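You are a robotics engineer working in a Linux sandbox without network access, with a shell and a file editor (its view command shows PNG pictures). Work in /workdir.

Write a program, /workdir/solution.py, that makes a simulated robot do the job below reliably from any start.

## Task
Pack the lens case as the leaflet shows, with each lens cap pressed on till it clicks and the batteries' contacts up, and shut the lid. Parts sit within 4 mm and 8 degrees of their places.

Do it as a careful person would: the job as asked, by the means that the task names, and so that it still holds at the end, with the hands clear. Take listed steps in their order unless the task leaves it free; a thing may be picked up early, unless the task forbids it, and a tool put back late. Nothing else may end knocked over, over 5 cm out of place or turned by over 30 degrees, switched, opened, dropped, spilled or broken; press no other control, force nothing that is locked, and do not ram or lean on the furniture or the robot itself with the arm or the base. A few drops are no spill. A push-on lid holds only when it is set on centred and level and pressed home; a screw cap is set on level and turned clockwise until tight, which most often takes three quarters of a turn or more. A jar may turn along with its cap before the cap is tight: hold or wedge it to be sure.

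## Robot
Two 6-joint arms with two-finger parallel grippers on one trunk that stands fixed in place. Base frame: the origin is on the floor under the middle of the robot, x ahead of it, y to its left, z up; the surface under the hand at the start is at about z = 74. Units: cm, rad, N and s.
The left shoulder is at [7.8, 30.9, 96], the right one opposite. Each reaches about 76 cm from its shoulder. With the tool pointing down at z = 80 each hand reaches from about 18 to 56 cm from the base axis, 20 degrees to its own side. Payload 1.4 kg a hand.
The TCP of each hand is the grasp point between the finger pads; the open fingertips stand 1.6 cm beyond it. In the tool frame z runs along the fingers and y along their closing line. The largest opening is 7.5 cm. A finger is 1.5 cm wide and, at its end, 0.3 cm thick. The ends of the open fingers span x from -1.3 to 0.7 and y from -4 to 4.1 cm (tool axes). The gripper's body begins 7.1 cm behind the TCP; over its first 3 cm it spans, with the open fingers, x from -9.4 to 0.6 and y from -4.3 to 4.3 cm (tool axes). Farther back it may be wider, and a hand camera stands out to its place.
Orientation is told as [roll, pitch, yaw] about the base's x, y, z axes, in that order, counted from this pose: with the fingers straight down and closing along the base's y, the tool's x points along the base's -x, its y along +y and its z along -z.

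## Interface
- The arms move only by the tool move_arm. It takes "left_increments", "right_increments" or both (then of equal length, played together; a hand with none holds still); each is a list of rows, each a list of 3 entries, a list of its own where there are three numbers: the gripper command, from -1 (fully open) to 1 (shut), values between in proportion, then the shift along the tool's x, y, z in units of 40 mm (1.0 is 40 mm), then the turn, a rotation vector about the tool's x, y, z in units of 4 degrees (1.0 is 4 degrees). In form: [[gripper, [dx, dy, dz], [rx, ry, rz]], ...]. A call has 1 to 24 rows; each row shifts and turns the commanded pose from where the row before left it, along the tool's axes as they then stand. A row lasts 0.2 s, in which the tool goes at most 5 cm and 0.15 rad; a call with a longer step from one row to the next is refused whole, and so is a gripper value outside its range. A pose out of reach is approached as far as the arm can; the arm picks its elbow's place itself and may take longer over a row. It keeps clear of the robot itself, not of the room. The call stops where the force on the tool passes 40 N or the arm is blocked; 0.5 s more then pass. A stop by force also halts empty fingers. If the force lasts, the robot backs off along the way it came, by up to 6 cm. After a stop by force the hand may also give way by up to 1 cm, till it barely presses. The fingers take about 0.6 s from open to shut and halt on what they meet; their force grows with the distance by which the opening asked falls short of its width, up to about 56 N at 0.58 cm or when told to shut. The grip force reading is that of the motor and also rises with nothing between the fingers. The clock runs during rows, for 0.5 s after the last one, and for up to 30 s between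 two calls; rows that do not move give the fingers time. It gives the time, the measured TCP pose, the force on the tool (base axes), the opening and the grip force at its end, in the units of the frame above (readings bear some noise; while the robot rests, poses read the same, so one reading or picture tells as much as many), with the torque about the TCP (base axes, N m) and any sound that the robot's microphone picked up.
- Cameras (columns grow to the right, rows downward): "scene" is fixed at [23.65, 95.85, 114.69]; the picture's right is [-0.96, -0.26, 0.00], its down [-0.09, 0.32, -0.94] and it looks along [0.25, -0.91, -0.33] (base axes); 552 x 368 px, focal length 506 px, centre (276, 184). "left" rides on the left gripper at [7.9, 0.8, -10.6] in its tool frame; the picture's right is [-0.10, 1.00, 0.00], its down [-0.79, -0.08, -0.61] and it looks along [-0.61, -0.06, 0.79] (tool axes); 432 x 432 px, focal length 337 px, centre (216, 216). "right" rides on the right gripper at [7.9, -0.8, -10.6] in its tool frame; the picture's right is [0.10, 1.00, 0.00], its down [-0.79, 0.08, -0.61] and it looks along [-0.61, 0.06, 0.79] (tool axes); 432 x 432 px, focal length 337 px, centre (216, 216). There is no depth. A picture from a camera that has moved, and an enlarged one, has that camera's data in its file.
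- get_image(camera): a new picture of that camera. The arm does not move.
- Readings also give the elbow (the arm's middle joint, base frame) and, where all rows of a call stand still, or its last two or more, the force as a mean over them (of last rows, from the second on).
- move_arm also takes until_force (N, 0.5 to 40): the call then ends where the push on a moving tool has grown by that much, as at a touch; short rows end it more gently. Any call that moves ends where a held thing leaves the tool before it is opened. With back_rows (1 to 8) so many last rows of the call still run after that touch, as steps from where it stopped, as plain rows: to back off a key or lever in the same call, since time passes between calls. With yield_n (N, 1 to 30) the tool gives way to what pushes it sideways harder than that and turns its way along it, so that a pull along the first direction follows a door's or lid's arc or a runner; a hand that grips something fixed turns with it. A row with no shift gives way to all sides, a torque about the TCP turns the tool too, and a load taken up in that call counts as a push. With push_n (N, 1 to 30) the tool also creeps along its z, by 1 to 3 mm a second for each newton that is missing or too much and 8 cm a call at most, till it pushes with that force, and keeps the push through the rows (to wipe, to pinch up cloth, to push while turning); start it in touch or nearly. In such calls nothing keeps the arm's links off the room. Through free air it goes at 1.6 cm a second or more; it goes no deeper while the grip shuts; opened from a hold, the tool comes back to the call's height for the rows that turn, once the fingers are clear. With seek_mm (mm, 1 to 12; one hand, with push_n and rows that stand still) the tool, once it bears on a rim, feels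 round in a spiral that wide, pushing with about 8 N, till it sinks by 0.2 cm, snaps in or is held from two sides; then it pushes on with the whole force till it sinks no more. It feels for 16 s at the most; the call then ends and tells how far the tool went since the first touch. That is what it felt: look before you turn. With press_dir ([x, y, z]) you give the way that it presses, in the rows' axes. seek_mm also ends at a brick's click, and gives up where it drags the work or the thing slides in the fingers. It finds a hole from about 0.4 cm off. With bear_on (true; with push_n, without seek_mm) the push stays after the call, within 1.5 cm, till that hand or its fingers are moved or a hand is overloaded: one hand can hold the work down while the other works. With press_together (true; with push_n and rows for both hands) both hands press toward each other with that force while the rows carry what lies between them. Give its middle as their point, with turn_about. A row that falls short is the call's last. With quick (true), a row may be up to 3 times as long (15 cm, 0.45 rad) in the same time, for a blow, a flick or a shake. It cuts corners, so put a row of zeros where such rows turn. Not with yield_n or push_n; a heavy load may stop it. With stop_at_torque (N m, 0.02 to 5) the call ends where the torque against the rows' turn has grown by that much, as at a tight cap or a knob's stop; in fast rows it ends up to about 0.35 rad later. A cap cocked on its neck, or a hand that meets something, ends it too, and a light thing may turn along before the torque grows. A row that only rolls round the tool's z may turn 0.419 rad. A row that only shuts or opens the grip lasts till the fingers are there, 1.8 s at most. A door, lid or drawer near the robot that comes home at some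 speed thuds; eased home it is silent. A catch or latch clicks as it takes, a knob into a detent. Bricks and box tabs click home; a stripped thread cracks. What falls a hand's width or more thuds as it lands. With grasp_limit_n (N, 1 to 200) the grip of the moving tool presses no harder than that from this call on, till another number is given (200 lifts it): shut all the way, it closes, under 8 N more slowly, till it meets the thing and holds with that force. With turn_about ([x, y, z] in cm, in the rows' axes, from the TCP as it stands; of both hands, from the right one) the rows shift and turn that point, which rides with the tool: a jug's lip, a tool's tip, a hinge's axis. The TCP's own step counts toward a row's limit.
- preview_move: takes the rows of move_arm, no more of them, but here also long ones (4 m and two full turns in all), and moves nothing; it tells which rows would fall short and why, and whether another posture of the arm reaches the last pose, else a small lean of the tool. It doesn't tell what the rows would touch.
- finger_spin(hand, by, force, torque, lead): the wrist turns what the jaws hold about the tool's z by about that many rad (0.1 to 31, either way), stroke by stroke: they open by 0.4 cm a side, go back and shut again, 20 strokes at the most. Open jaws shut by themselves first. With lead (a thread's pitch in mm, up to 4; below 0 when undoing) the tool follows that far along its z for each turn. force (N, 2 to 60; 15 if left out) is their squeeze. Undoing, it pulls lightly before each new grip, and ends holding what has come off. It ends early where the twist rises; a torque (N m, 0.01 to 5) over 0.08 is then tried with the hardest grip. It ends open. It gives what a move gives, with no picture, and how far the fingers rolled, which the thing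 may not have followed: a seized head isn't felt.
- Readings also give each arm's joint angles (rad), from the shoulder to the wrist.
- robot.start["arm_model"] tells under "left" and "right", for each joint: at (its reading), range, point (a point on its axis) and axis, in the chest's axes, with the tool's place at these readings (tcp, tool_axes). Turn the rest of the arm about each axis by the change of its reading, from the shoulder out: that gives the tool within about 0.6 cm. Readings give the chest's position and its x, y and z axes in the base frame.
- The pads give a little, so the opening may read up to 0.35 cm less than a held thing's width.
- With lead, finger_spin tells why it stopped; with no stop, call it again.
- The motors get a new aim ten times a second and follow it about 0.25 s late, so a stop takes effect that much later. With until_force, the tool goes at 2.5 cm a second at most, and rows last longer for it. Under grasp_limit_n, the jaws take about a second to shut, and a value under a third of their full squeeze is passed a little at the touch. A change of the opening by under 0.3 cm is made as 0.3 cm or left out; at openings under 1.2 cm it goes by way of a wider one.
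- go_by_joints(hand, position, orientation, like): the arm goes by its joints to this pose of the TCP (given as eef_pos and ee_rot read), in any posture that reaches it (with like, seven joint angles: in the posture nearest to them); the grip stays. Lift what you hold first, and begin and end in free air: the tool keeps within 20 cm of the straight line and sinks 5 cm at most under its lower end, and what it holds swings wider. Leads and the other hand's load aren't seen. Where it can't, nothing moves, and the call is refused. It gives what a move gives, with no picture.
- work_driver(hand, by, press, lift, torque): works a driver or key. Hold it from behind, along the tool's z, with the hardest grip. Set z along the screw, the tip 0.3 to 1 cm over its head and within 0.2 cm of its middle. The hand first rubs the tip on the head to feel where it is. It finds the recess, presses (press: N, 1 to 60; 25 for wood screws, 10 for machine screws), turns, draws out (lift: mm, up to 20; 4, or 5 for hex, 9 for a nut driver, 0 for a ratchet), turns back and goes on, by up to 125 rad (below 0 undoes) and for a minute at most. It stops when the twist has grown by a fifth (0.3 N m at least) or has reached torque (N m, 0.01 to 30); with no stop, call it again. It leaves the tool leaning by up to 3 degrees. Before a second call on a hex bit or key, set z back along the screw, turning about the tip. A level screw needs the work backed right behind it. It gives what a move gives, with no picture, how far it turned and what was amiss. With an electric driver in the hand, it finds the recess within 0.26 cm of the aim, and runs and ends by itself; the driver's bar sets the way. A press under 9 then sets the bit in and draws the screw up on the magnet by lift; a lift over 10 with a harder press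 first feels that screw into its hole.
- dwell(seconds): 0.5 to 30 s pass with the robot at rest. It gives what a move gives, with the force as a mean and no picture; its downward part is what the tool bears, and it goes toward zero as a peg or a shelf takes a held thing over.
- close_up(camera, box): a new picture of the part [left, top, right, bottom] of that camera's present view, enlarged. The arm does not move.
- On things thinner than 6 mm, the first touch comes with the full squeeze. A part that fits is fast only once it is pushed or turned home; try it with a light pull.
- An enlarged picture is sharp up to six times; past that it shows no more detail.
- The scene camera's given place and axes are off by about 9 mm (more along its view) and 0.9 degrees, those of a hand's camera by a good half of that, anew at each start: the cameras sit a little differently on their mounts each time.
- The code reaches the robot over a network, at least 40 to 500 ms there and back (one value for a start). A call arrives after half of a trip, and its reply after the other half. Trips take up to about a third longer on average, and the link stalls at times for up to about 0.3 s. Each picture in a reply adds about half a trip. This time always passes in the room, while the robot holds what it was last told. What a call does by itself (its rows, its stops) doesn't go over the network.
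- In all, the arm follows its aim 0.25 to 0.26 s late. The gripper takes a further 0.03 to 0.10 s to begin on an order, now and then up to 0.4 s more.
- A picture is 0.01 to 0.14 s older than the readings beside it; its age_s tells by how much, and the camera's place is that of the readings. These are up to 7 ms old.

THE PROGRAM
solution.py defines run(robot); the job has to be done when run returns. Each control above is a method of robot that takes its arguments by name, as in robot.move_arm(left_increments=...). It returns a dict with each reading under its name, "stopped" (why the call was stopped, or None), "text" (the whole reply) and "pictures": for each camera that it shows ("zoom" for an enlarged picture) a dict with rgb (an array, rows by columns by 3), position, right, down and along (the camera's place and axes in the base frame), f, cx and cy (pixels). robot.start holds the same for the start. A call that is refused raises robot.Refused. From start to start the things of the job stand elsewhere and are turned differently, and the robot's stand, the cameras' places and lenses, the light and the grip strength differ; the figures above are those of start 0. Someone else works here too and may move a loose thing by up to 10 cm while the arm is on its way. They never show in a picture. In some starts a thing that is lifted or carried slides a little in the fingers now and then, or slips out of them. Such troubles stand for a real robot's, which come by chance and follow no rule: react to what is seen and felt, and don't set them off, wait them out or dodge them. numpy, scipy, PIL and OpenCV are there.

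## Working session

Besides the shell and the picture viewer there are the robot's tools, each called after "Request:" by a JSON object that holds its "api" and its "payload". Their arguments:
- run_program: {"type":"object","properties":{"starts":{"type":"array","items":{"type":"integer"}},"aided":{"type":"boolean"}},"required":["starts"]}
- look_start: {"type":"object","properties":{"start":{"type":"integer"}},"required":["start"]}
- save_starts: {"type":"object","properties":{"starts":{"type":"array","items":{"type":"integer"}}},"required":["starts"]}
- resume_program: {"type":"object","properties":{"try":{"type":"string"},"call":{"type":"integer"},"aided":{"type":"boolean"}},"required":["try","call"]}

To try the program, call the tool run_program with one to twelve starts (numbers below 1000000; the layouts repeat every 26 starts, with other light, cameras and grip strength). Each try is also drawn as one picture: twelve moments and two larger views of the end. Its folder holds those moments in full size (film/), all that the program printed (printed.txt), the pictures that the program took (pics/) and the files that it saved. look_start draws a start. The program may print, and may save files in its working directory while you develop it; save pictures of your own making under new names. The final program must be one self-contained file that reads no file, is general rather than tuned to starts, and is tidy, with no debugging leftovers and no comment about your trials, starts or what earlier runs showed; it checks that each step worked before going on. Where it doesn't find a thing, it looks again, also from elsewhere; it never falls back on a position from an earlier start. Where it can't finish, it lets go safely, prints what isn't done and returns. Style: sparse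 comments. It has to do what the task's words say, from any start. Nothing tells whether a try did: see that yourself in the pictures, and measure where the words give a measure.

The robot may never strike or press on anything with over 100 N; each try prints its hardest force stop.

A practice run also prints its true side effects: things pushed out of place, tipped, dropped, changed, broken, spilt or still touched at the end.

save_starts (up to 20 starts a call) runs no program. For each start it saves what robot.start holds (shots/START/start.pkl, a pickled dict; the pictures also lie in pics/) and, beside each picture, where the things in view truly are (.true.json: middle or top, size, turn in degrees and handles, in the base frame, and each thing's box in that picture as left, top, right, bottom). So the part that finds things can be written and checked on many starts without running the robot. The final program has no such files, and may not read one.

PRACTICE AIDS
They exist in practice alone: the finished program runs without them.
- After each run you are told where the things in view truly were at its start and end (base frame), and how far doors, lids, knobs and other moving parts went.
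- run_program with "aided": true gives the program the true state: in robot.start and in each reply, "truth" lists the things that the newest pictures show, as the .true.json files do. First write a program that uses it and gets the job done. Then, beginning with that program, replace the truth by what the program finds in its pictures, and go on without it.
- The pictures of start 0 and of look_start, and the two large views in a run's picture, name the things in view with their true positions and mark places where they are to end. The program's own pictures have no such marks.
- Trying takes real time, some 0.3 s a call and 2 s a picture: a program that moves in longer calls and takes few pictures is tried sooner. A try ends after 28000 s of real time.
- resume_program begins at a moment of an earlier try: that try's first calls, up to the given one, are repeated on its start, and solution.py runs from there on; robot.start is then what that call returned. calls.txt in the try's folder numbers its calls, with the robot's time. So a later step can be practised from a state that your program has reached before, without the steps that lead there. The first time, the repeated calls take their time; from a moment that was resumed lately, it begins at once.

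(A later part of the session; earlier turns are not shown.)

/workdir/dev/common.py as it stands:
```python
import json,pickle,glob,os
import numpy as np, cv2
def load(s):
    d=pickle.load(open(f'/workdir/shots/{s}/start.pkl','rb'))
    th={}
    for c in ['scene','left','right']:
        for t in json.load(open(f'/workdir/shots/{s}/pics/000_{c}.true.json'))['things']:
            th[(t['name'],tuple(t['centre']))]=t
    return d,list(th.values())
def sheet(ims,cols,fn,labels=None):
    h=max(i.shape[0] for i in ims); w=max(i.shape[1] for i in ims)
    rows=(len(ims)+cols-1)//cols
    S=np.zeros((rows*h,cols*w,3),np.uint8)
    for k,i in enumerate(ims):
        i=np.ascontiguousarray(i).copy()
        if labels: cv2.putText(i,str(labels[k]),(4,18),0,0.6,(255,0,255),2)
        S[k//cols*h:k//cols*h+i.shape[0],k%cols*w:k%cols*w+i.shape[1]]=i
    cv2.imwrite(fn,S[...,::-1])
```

View /workdir/view/lay1.png

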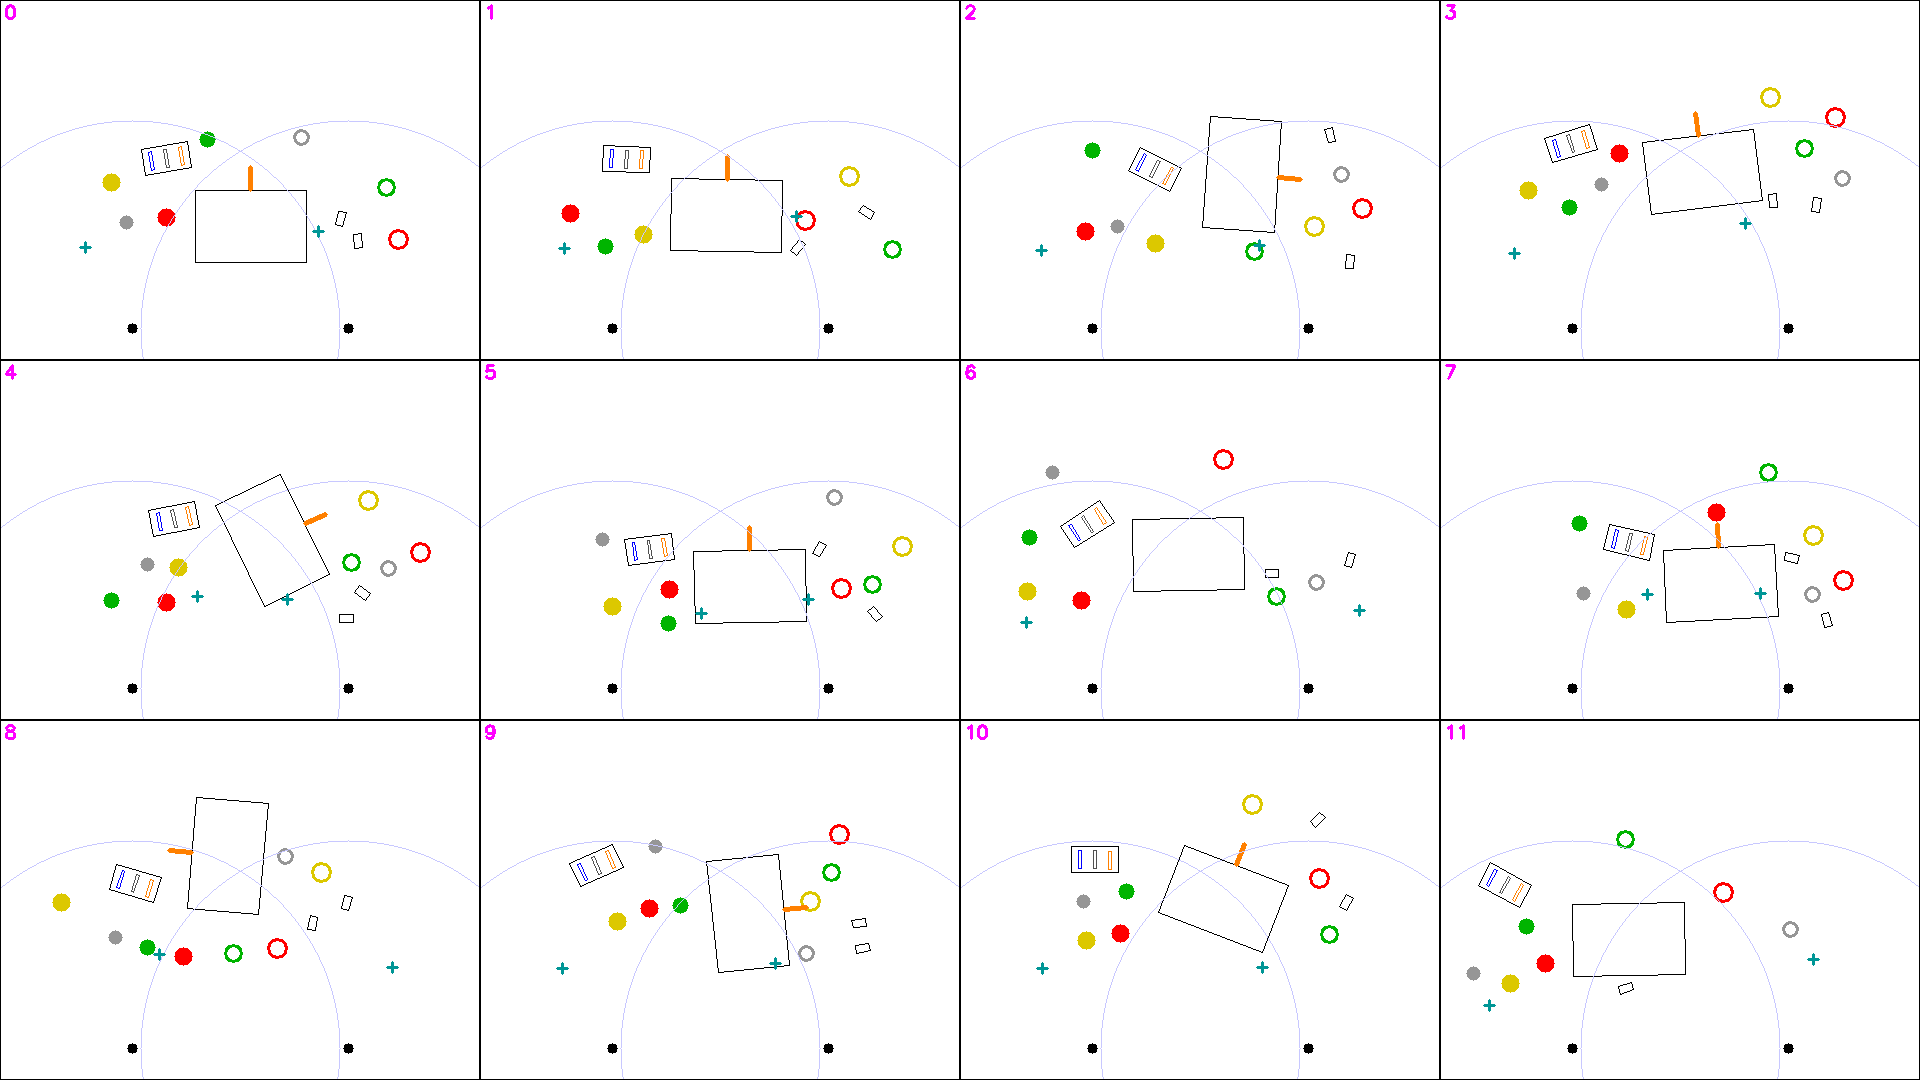

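View /workdir/view/lay2.png

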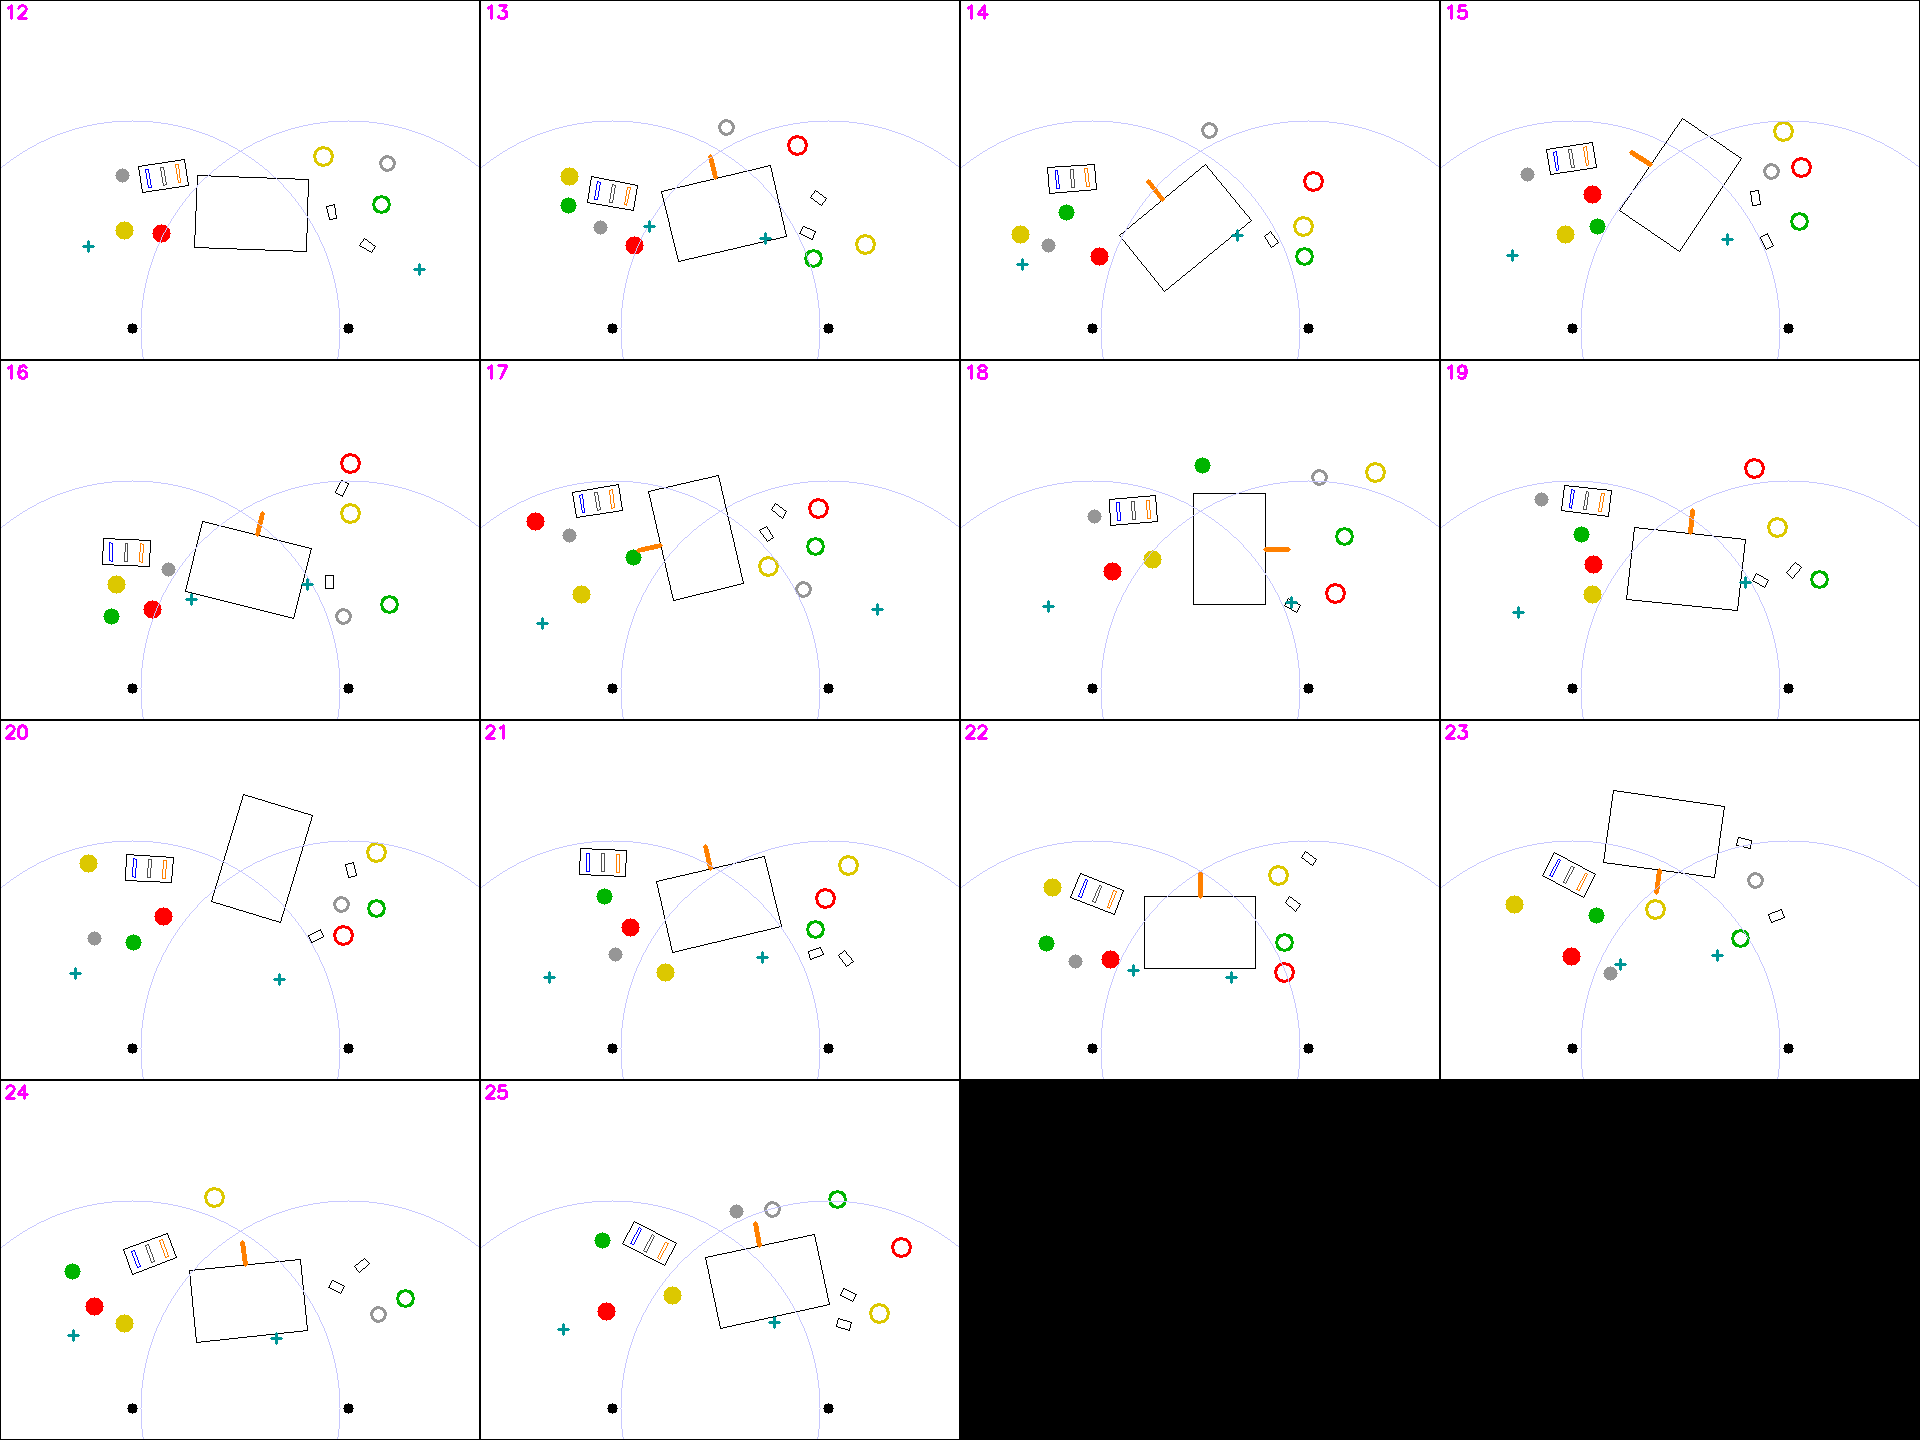

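View /workdir/view/sc1.png

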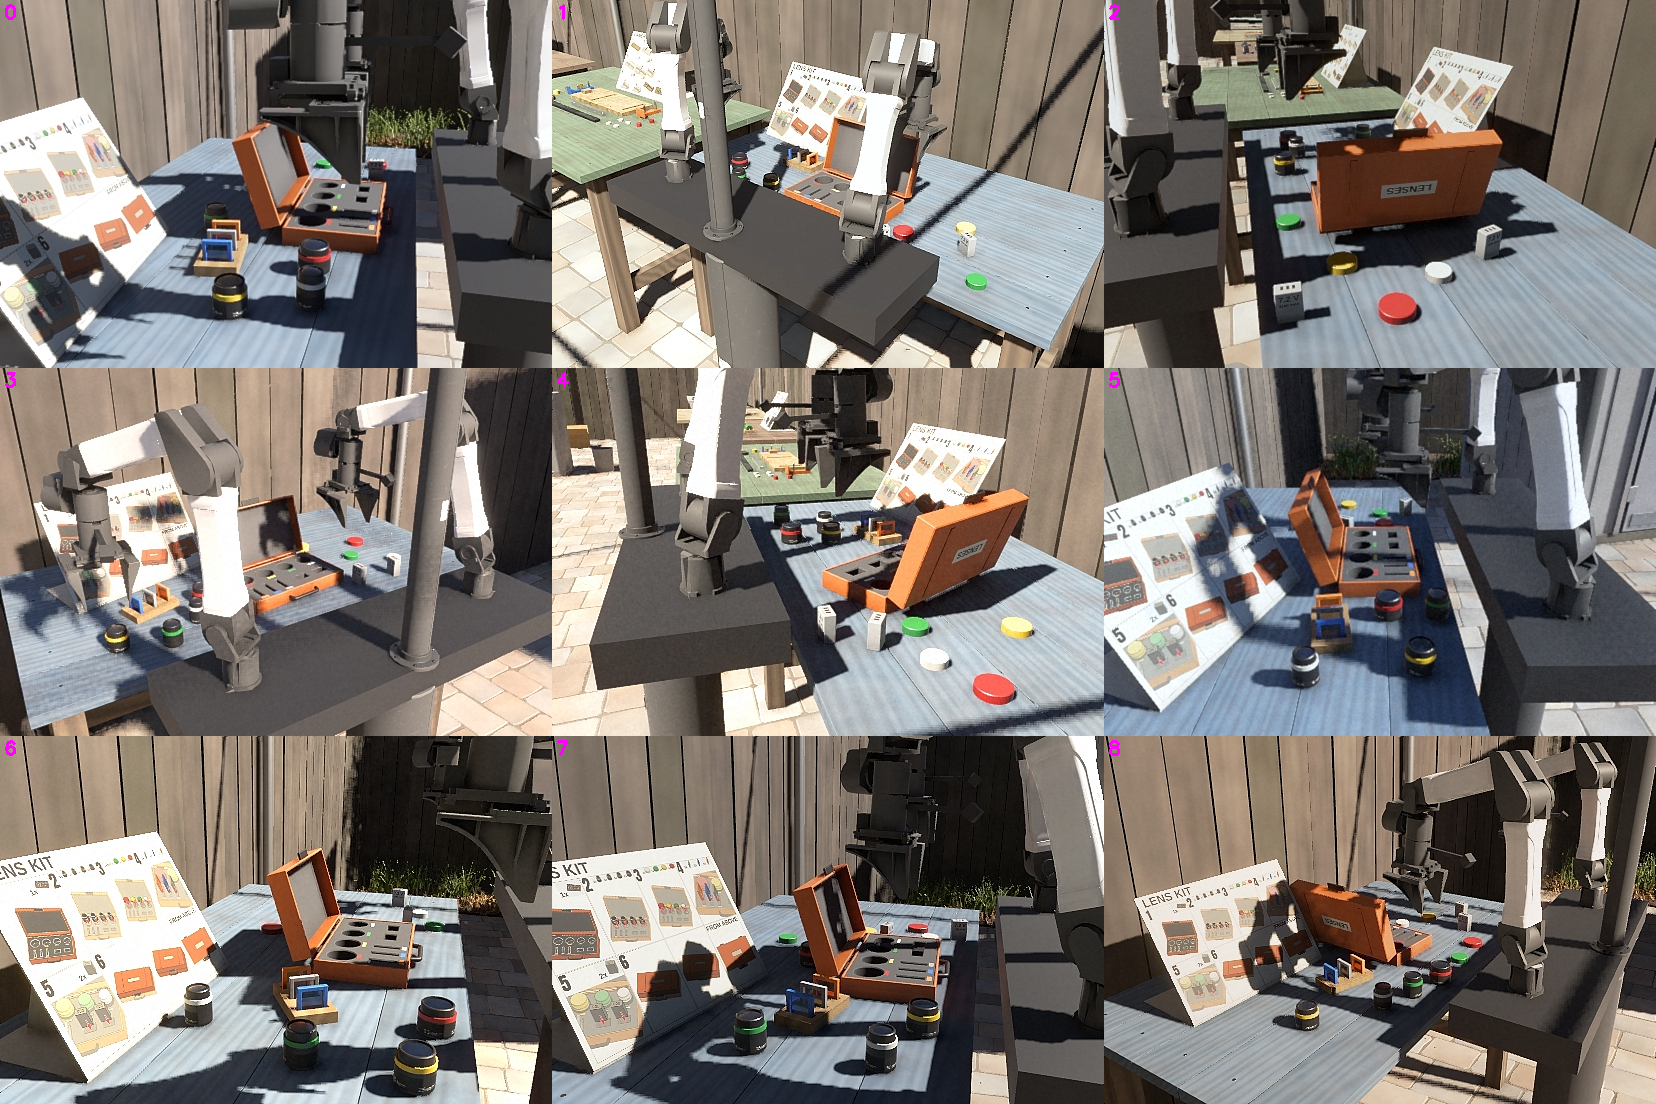

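View /workdir/view/sc2.png

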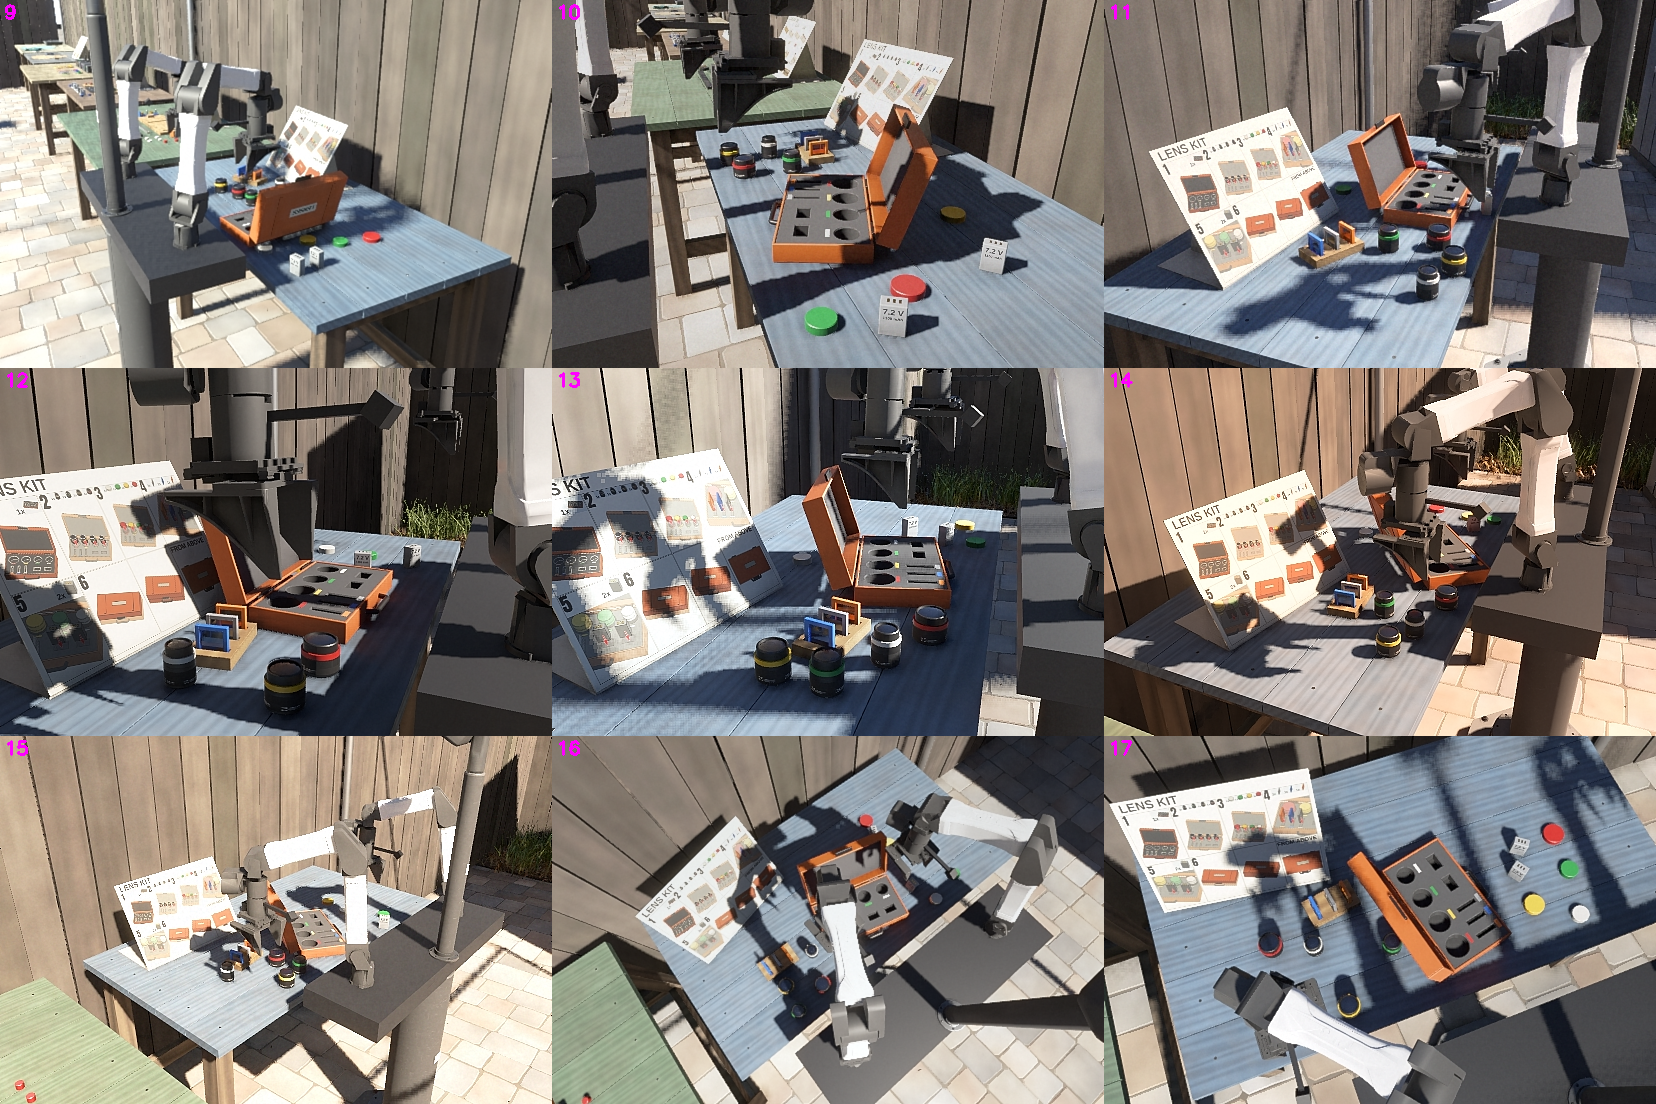

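View /workdir/view/sc3.png

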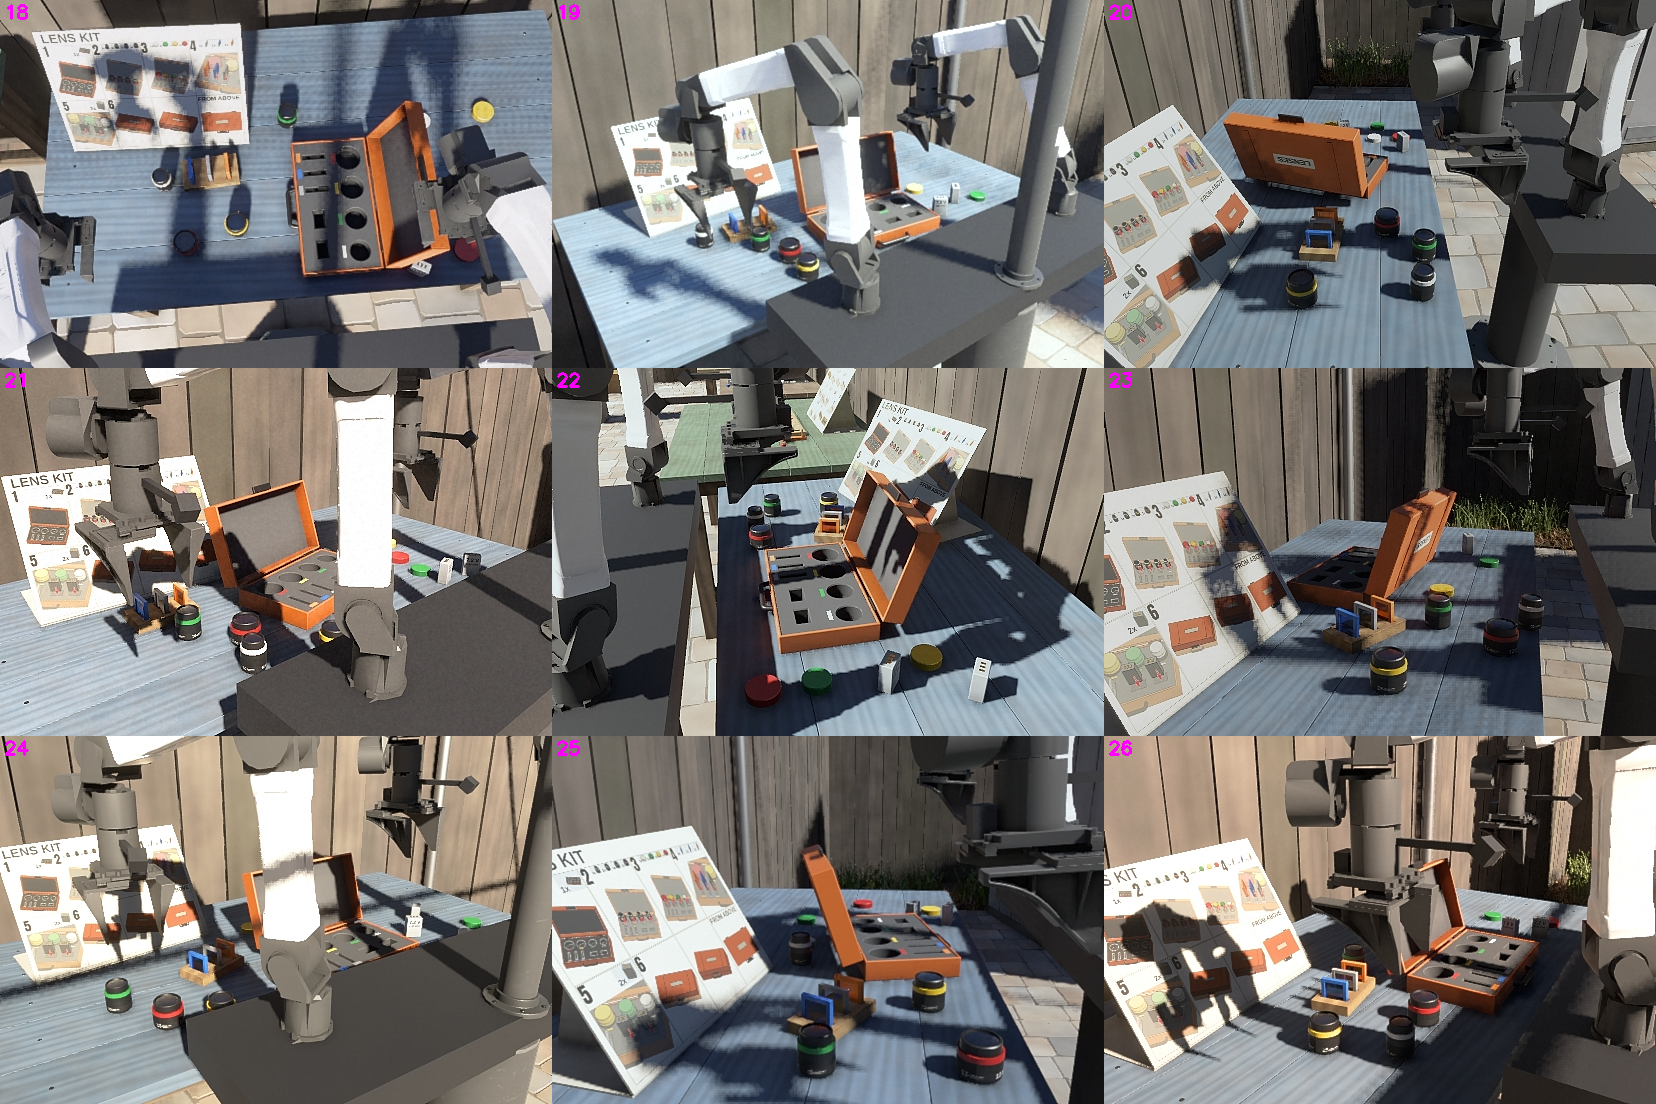

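```bash
cd /workdir; cat > solution.py <<'E'
import numpy as np, cv2, time, os, sys
def run(robot):
    print(sys.version, os.getcwd(), dir(robot), os.cpu_count())
    print(robot.start.keys())
    print(robot.start.get('truth'))
    for i,b in enumerate([[0,30,120,120],[100,30,220,120],[0,100,120,190],[100,90,225,180],[240,90,420,250],[0,30,230,180]]):
        r=robot.close_up(camera='scene',box=b)
        p=r['pictures']['zoom']
        print(r.keys(), r['text'], {k:v for k,v in p.items() if k!='rgb'}, p['rgb'].shape)
    t=time.time(); a=np.random.rand(1000,1000); cv2.GaussianBlur(a,(0,0),5); a@a; print(time.time()-t)
E
```

```text
(no output)
```

Request:
{"api": "run_program", "payload": {"starts": [17], "aided": true}}

```text
start 17: the program ran to its end; ended at 1 s after 6 calls; force stops 0; side effects: none; picture: runs/004_start17/film.png
truly, at the start (base frame, cm): lens case middle [47.9, 6.6, 75.9], turned 13.0 degrees; red-ringed lens middle [52.5, 51.3, 76.4], turned 87.0 degrees; yellow-ringed lens middle [32.0, 38.6, 76.6], turned 73.0 degrees; green-ringed lens middle [42.3, 24.0, 76.7], turned -1.0 degrees; white-ringed lens middle [48.6, 41.7, 76.9], turned 18.0 degrees; orange filter middle [58.6, 30.0, 77.1], turned -81.0 degrees; blue filter middle [57.3, 38.3, 77.1], turned -81.0 degrees; grey filter middle [58.0, 34.1, 77.1], turned -81.0 degrees; camera battery middle [55.3, -16.4, 76.6], turned -127.0 degrees; camera battery middle [48.9, -13.0, 76.6], turned -147.0 degrees; red lens cap middle [56.0, -27.4, 74.7], turned -2.0 degrees; yellow lens cap middle [39.9, -13.6, 74.7], turned -59.0 degrees; green lens cap middle [45.4, -26.4, 74.7], turned -27.0 degrees; white lens cap middle [33.5, -23.3, 74.7], turned -110.0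 degrees; lens case lid middle [44.4, 22.1, 85.5], turned to 108.0 degrees (shut 0.0, open 108.0); filter rack middle [58.0, 34.1, 75.0], turned -81.0 degrees
truly, at the end (base frame, cm): lens case middle [47.9, 6.6, 75.9], turned 13.0 degrees; red-ringed lens middle [52.5, 51.3, 76.4], turned 87.0 degrees; yellow-ringed lens middle [32.0, 38.6, 76.6], turned 73.0 degrees; green-ringed lens middle [42.3, 24.0, 76.7], turned -1.0 degrees; white-ringed lens middle [48.6, 41.7, 76.9], turned 18.0 degrees; orange filter middle [58.6, 30.0, 77.1], turned -81.0 degrees; blue filter middle [57.3, 38.3, 77.1], turned -81.0 degrees; grey filter middle [58.0, 34.1, 77.1], turned -81.0 degrees; camera battery middle [55.3, -16.4, 76.6], turned -127.0 degrees; camera battery middle [48.9, -13.0, 76.6], turned -147.0 degrees; red lens cap middle [56.0, -27.4, 74.7], turned -2.0 degrees; yellow lens cap middle [39.9, -13.6, 74.7], turned -59.0 degrees; green lens cap middle [45.4, -26.4, 74.7], turned -27.0 degrees; white lens cap middle [33.5, -23.3, 74.7], turned -110.0 degrees; lens case lid middle [44.4, 22.1, 85.5], turned to 108.0 degrees (shut 0.0, open 108.0); filter rack middle [58.0, 34.1, 75.0], turned -81.0 degrees
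truly, parts that move: lens case lid turns from 0 (shut) to 108 (open) degrees: 108 at the start, 108 to 108 on the way, 108 at the end
e': [58.0, 34.1, 75.0], 'size': [13.0, 7.2, 2.0], 'yaw': -81.0, 'tilt': 0, 'foot_top_z': [74.0, 76.0]}]
dict_keys(['stopped', 'text', '4.09 times; it has an f, cx and cy of its own', 'truth', 'pictures']) 4.09 times; it has an f, cx and cy of its own {'position': array([ 13.12,  40.1 , 191.36]), 'right': array([-0.3667, -0.9303,  0.    ]), 'down': array([-0.8742,  0.3446, -0.3421]), 'along': array([ 0.3183, -0.1255, -0.9397]), 'f': 2035.4, 'cx': 1128.5, 'cy': 629.7, 'age_s': 0.111} (368, 552, 3)
dict_keys(['stopped', 'text', '4.09 times; it has an f, cx and cy of its own', 'truth', 'pictures']) 4.09 times; it has an f, cx and cy of its own {'position': array([ 13.12,  40.1 , 191.36]), 'right': array([-0.3667, -0.9303,  0.    ]), 'down': array([-0.8742,  0.3446, -0.3421]), 'along': array([ 0.3183, -0.1255, -0.9397]), 'f': 2035.4, 'cx': 750.3, 'cy': 629.7, 'age_s': 0.124} (368, 552, 3)
dict_keys(['stopped', 'text', '4.09 times; it has an f, cx and cy of its own', 'truth', 'pictures']) 4.09 times; it has an f, cx and cy of its own {'position': array([ 13.12,  40.1 , 191.36]), 'right': array([-0.3667, -0.9303,  0.    ]), 'down': array([-0.8742,  0.3446, -0.3421]), 'along': array([ 0.3183, -0.1255, -0.9397]), 'f': 2035.4, 'cx': 1128.5, 'cy': 343.5, 'age_s': 0.127} (368, 552, 3)
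dict_keys(['stopped', 'text', '4.09 times; it has an f, cx and cy of its own', 'truth', 'pictures']) 4.09 times; it has an f, cx and cy of its own {'position': array([ 13.12,  40.1 , 191.36]), 'right': array([-0.3667, -0.9303,  0.    ]), 'down': array([-0.8742,  0.3446, -0.3421]), 'along': array([ 0.3183, -0.1255, -0.9397]), 'f': 2035.4, 'cx': 740.1, 'cy': 384.4, 'age_s': 0.127} (368, 552, 3)
dict_keys(['stopped', 'text', '2.30 times; it has an f, cx and cy of its own', 'truth', 'pictures']) 2.30 times; it has an f, cx and cy of its own {'position': array([ 13.12,  40.1 , 191.36]), 'right': array([-0.3667, -0.9303,  0.    ]), 'down': array([-0.8742,  0.3446, -0.3421]), 'along': array([ 0.3183, -0.1255, -0.9397]), 'f': 1144.9, 'cx': 151.8, 'cy': 216.2, 'age_s': 0.107} (368, 552, 3)
dict_keys(['stopped', 'text', '2.40 times; it has an f, cx and cy of its own', 'truth', 'pictures']) 2.40 times; it has an f, cx and cy of its own {'position': array([ 13.12,  40.1 , 191.36]), 'right': array([-0.3667, -0.9303,  0.    ]), 'down': array([-0.8742,  0.3446, -0.3421]), 'along': array([ 0.3183, -0.1255, -0.9397]), 'f': 1194.7, 'cx': 662.4, 'cy': 373.6, 'age_s': 0.12} (368, 552, 3)
0.2314317226409912
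```

```bash
cd /workdir; ls -R runs/004_start17; cut -c1-1500 runs/004_start17/printed.txt | head -4; cat runs/004_start17/calls.txt; python3 - <<'E'
import sys; sys.path.insert(0,'dev')
from common import *
fs=sorted(glob.glob('runs/004_start17/pics/*zoom*.png'))
sheet([cv2.resize(cv2.imread(f)[...,::-1],None,fx=1.5,fy=1.5,interpolation=cv2.INTER_CUBIC) for f in fs],2,'view/a.png')
E
```

```text
runs/004_start17:
calls.txt
film
film.png
pics
printed.txt
solution.py

runs/004_start17/film:
00_0s.png
01_0s.png
02_0s.png
03_0s.png
04_0s.png
05_0s.png
06_1s.png
07_1s.png
08_1s.png
09_1s.png
10_1s.png
11_1s.png

runs/004_start17/pics:
000_left.json
000_left.png
000_right.json
000_right.png
000_scene.json
000_scene.png
001_zoom.json
001_zoom.png
002_zoom.json
002_zoom.png
003_zoom.json
003_zoom.png
004_zoom.json
004_zoom.png
005_zoom.json
005_zoom.png
006_zoom.json
006_zoom.png
3.13.15 (main, Aug  5 2026, 12:25:43) [GCC 15.3.0] /workdir/runs/004_start17 ['Refused', '__class__', '__delattr__', '__dict__', '__dir__', '__doc__', '__eq__', '__firstlineno__', '__format__', '__ge__', '__getattr__', '__getattribute__', '__getstate__', '__gt__', '__hash__', '__init__', '__init_subclass__', '__le__', '__lt__', '__module__', '__ne__', '__new__', '__reduce__', '__reduce_ex__', '__repr__', '__setattr__', '__sizeof__', '__static_attributes__', '__str__', '__subclasshook__', '__weakref__', '_answer', '_n', 'start'] 2
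dict_keys(['stopped', 'text', 't', 'left_eef_pos', 'left_ee_rot', 'left_ft_force', 'left_ft_torque', 'left_gripper_width', 'left_finger_force', 'left_joint angles', 'left_elbow', 'right_eef_pos', 'right_ee_rot', 'right_ft_force', 'right_ft_torque', 'right_gripper_width', 'right_finger_force', 'right_joint angles', 'right_elbow', 'chest position', 'chest axes', 'truth', 'pictures', 'arm_model'])
[{'name': 'lens case', 'centre': [47.9, 6.6, 75.9], 'size': [31.0, 20.0, 3.8], 'yaw': 13.0, 'tilt': 0, 'foot_top_z': [74.0, 77.8]}, {'name': 'red-ringed lens', 'centre': [52.5, 51.3, 76.4], 'size': [5.5, 5.5, 4.8], 'yaw': 87.0, 'tilt': 0, 'foot_top_z': [74.0, 78.8]}, {'name': 'yellow-ringed lens', 'centre': [32.0, 38.6, 76.6], 'size': [5.1, 5.1, 5.2], 'yaw': 73.0, 'tilt': 0, 'foot_top_z': [74.0, 79.2]}, {'name': 'green-ringed lens', 'centre': [42.3, 24.0, 76.7], 'size': [4.7, 4.7, 5.5], 'yaw': -1.0, 'tilt': 0, 'foot_top_z': [74.0, 79.5]}, {'name': 'white-ringed lens', 'centre': [48.6, 41.7, 76.9], 'size': [4.3, 4.3, 5.8], 'yaw': 18.0, 'tilt': 0, 'foot_top_z': [74.0, 79.8]}, {'name': 'orange filter', 'centre': [58.6, 30.0, 77.1], 'size': [0.8, 5.0, 5.0], 'yaw': -81.0, 'tilt': 0, 'foot_top_z': [74.6, 79.6]}, {'name': 'blue filter', 'centre': [57.3, 38.3, 77.1], 'size': [0.8, 5.0, 5.0], 'yaw': -81.0, 'tilt': 0, 'foot_top_z': [74.6, 79.6]}, {'name': 'grey filter', 'centre': [58.0, 34.1, 77.1], 'size': [0.8, 5.0, 5.0], 'yaw': -81.0, 'tilt': 0, 'foot_top_z': [74.6, 79.6]}, {'name': 'camera battery', 'centre': [55.3, -16.4, 76.6], 'size': [3.8, 2.2, 5.2], 'yaw': -127.0, 'tilt': 0, 'foot_top_z': [74.0, 79.2]}, {'name': 'camera battery', 'centre': [48.9, -13.0, 76.6], 'size': [3.8, 2.2, 5.2], 'yaw': -147.0, 'tilt': 0, 'foot_top_z': [74.0, 79.2]}, {'name': 'red lens cap', 'centre': [56.0, -27.4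, 74.7], 'size': [5.5, 5.5, 1.4], 'yaw': -2.0, 'tilt': 0, 'foot_top_z': [74.0, 75.4]}, {'name
dict_keys(['stopped', 'text', '4.09 times; it has an f, cx and cy of its own', 'truth', 'pictures']) 4.09 times; it has an f, cx and cy of its own {'position': array([ 13.12,  40.1 , 191.36]), 'right': array([-0.3667, -0.9303,  0.    ]), 'down': array([-0.8742,  0.3446, -0.3421]), 'along': array([ 0.3183, -0.1255, -0.9397]), 'f': 2035.4, 'cx': 1128.5, 'cy': 629.7, 'age_s': 0.111} (368, 552, 3)
1 0.1 s close_up
2 0.1 s close_up
3 0.2 s close_up
4 0.3 s close_up
5 0.4 s close_up
6 0.5 s close_up
```

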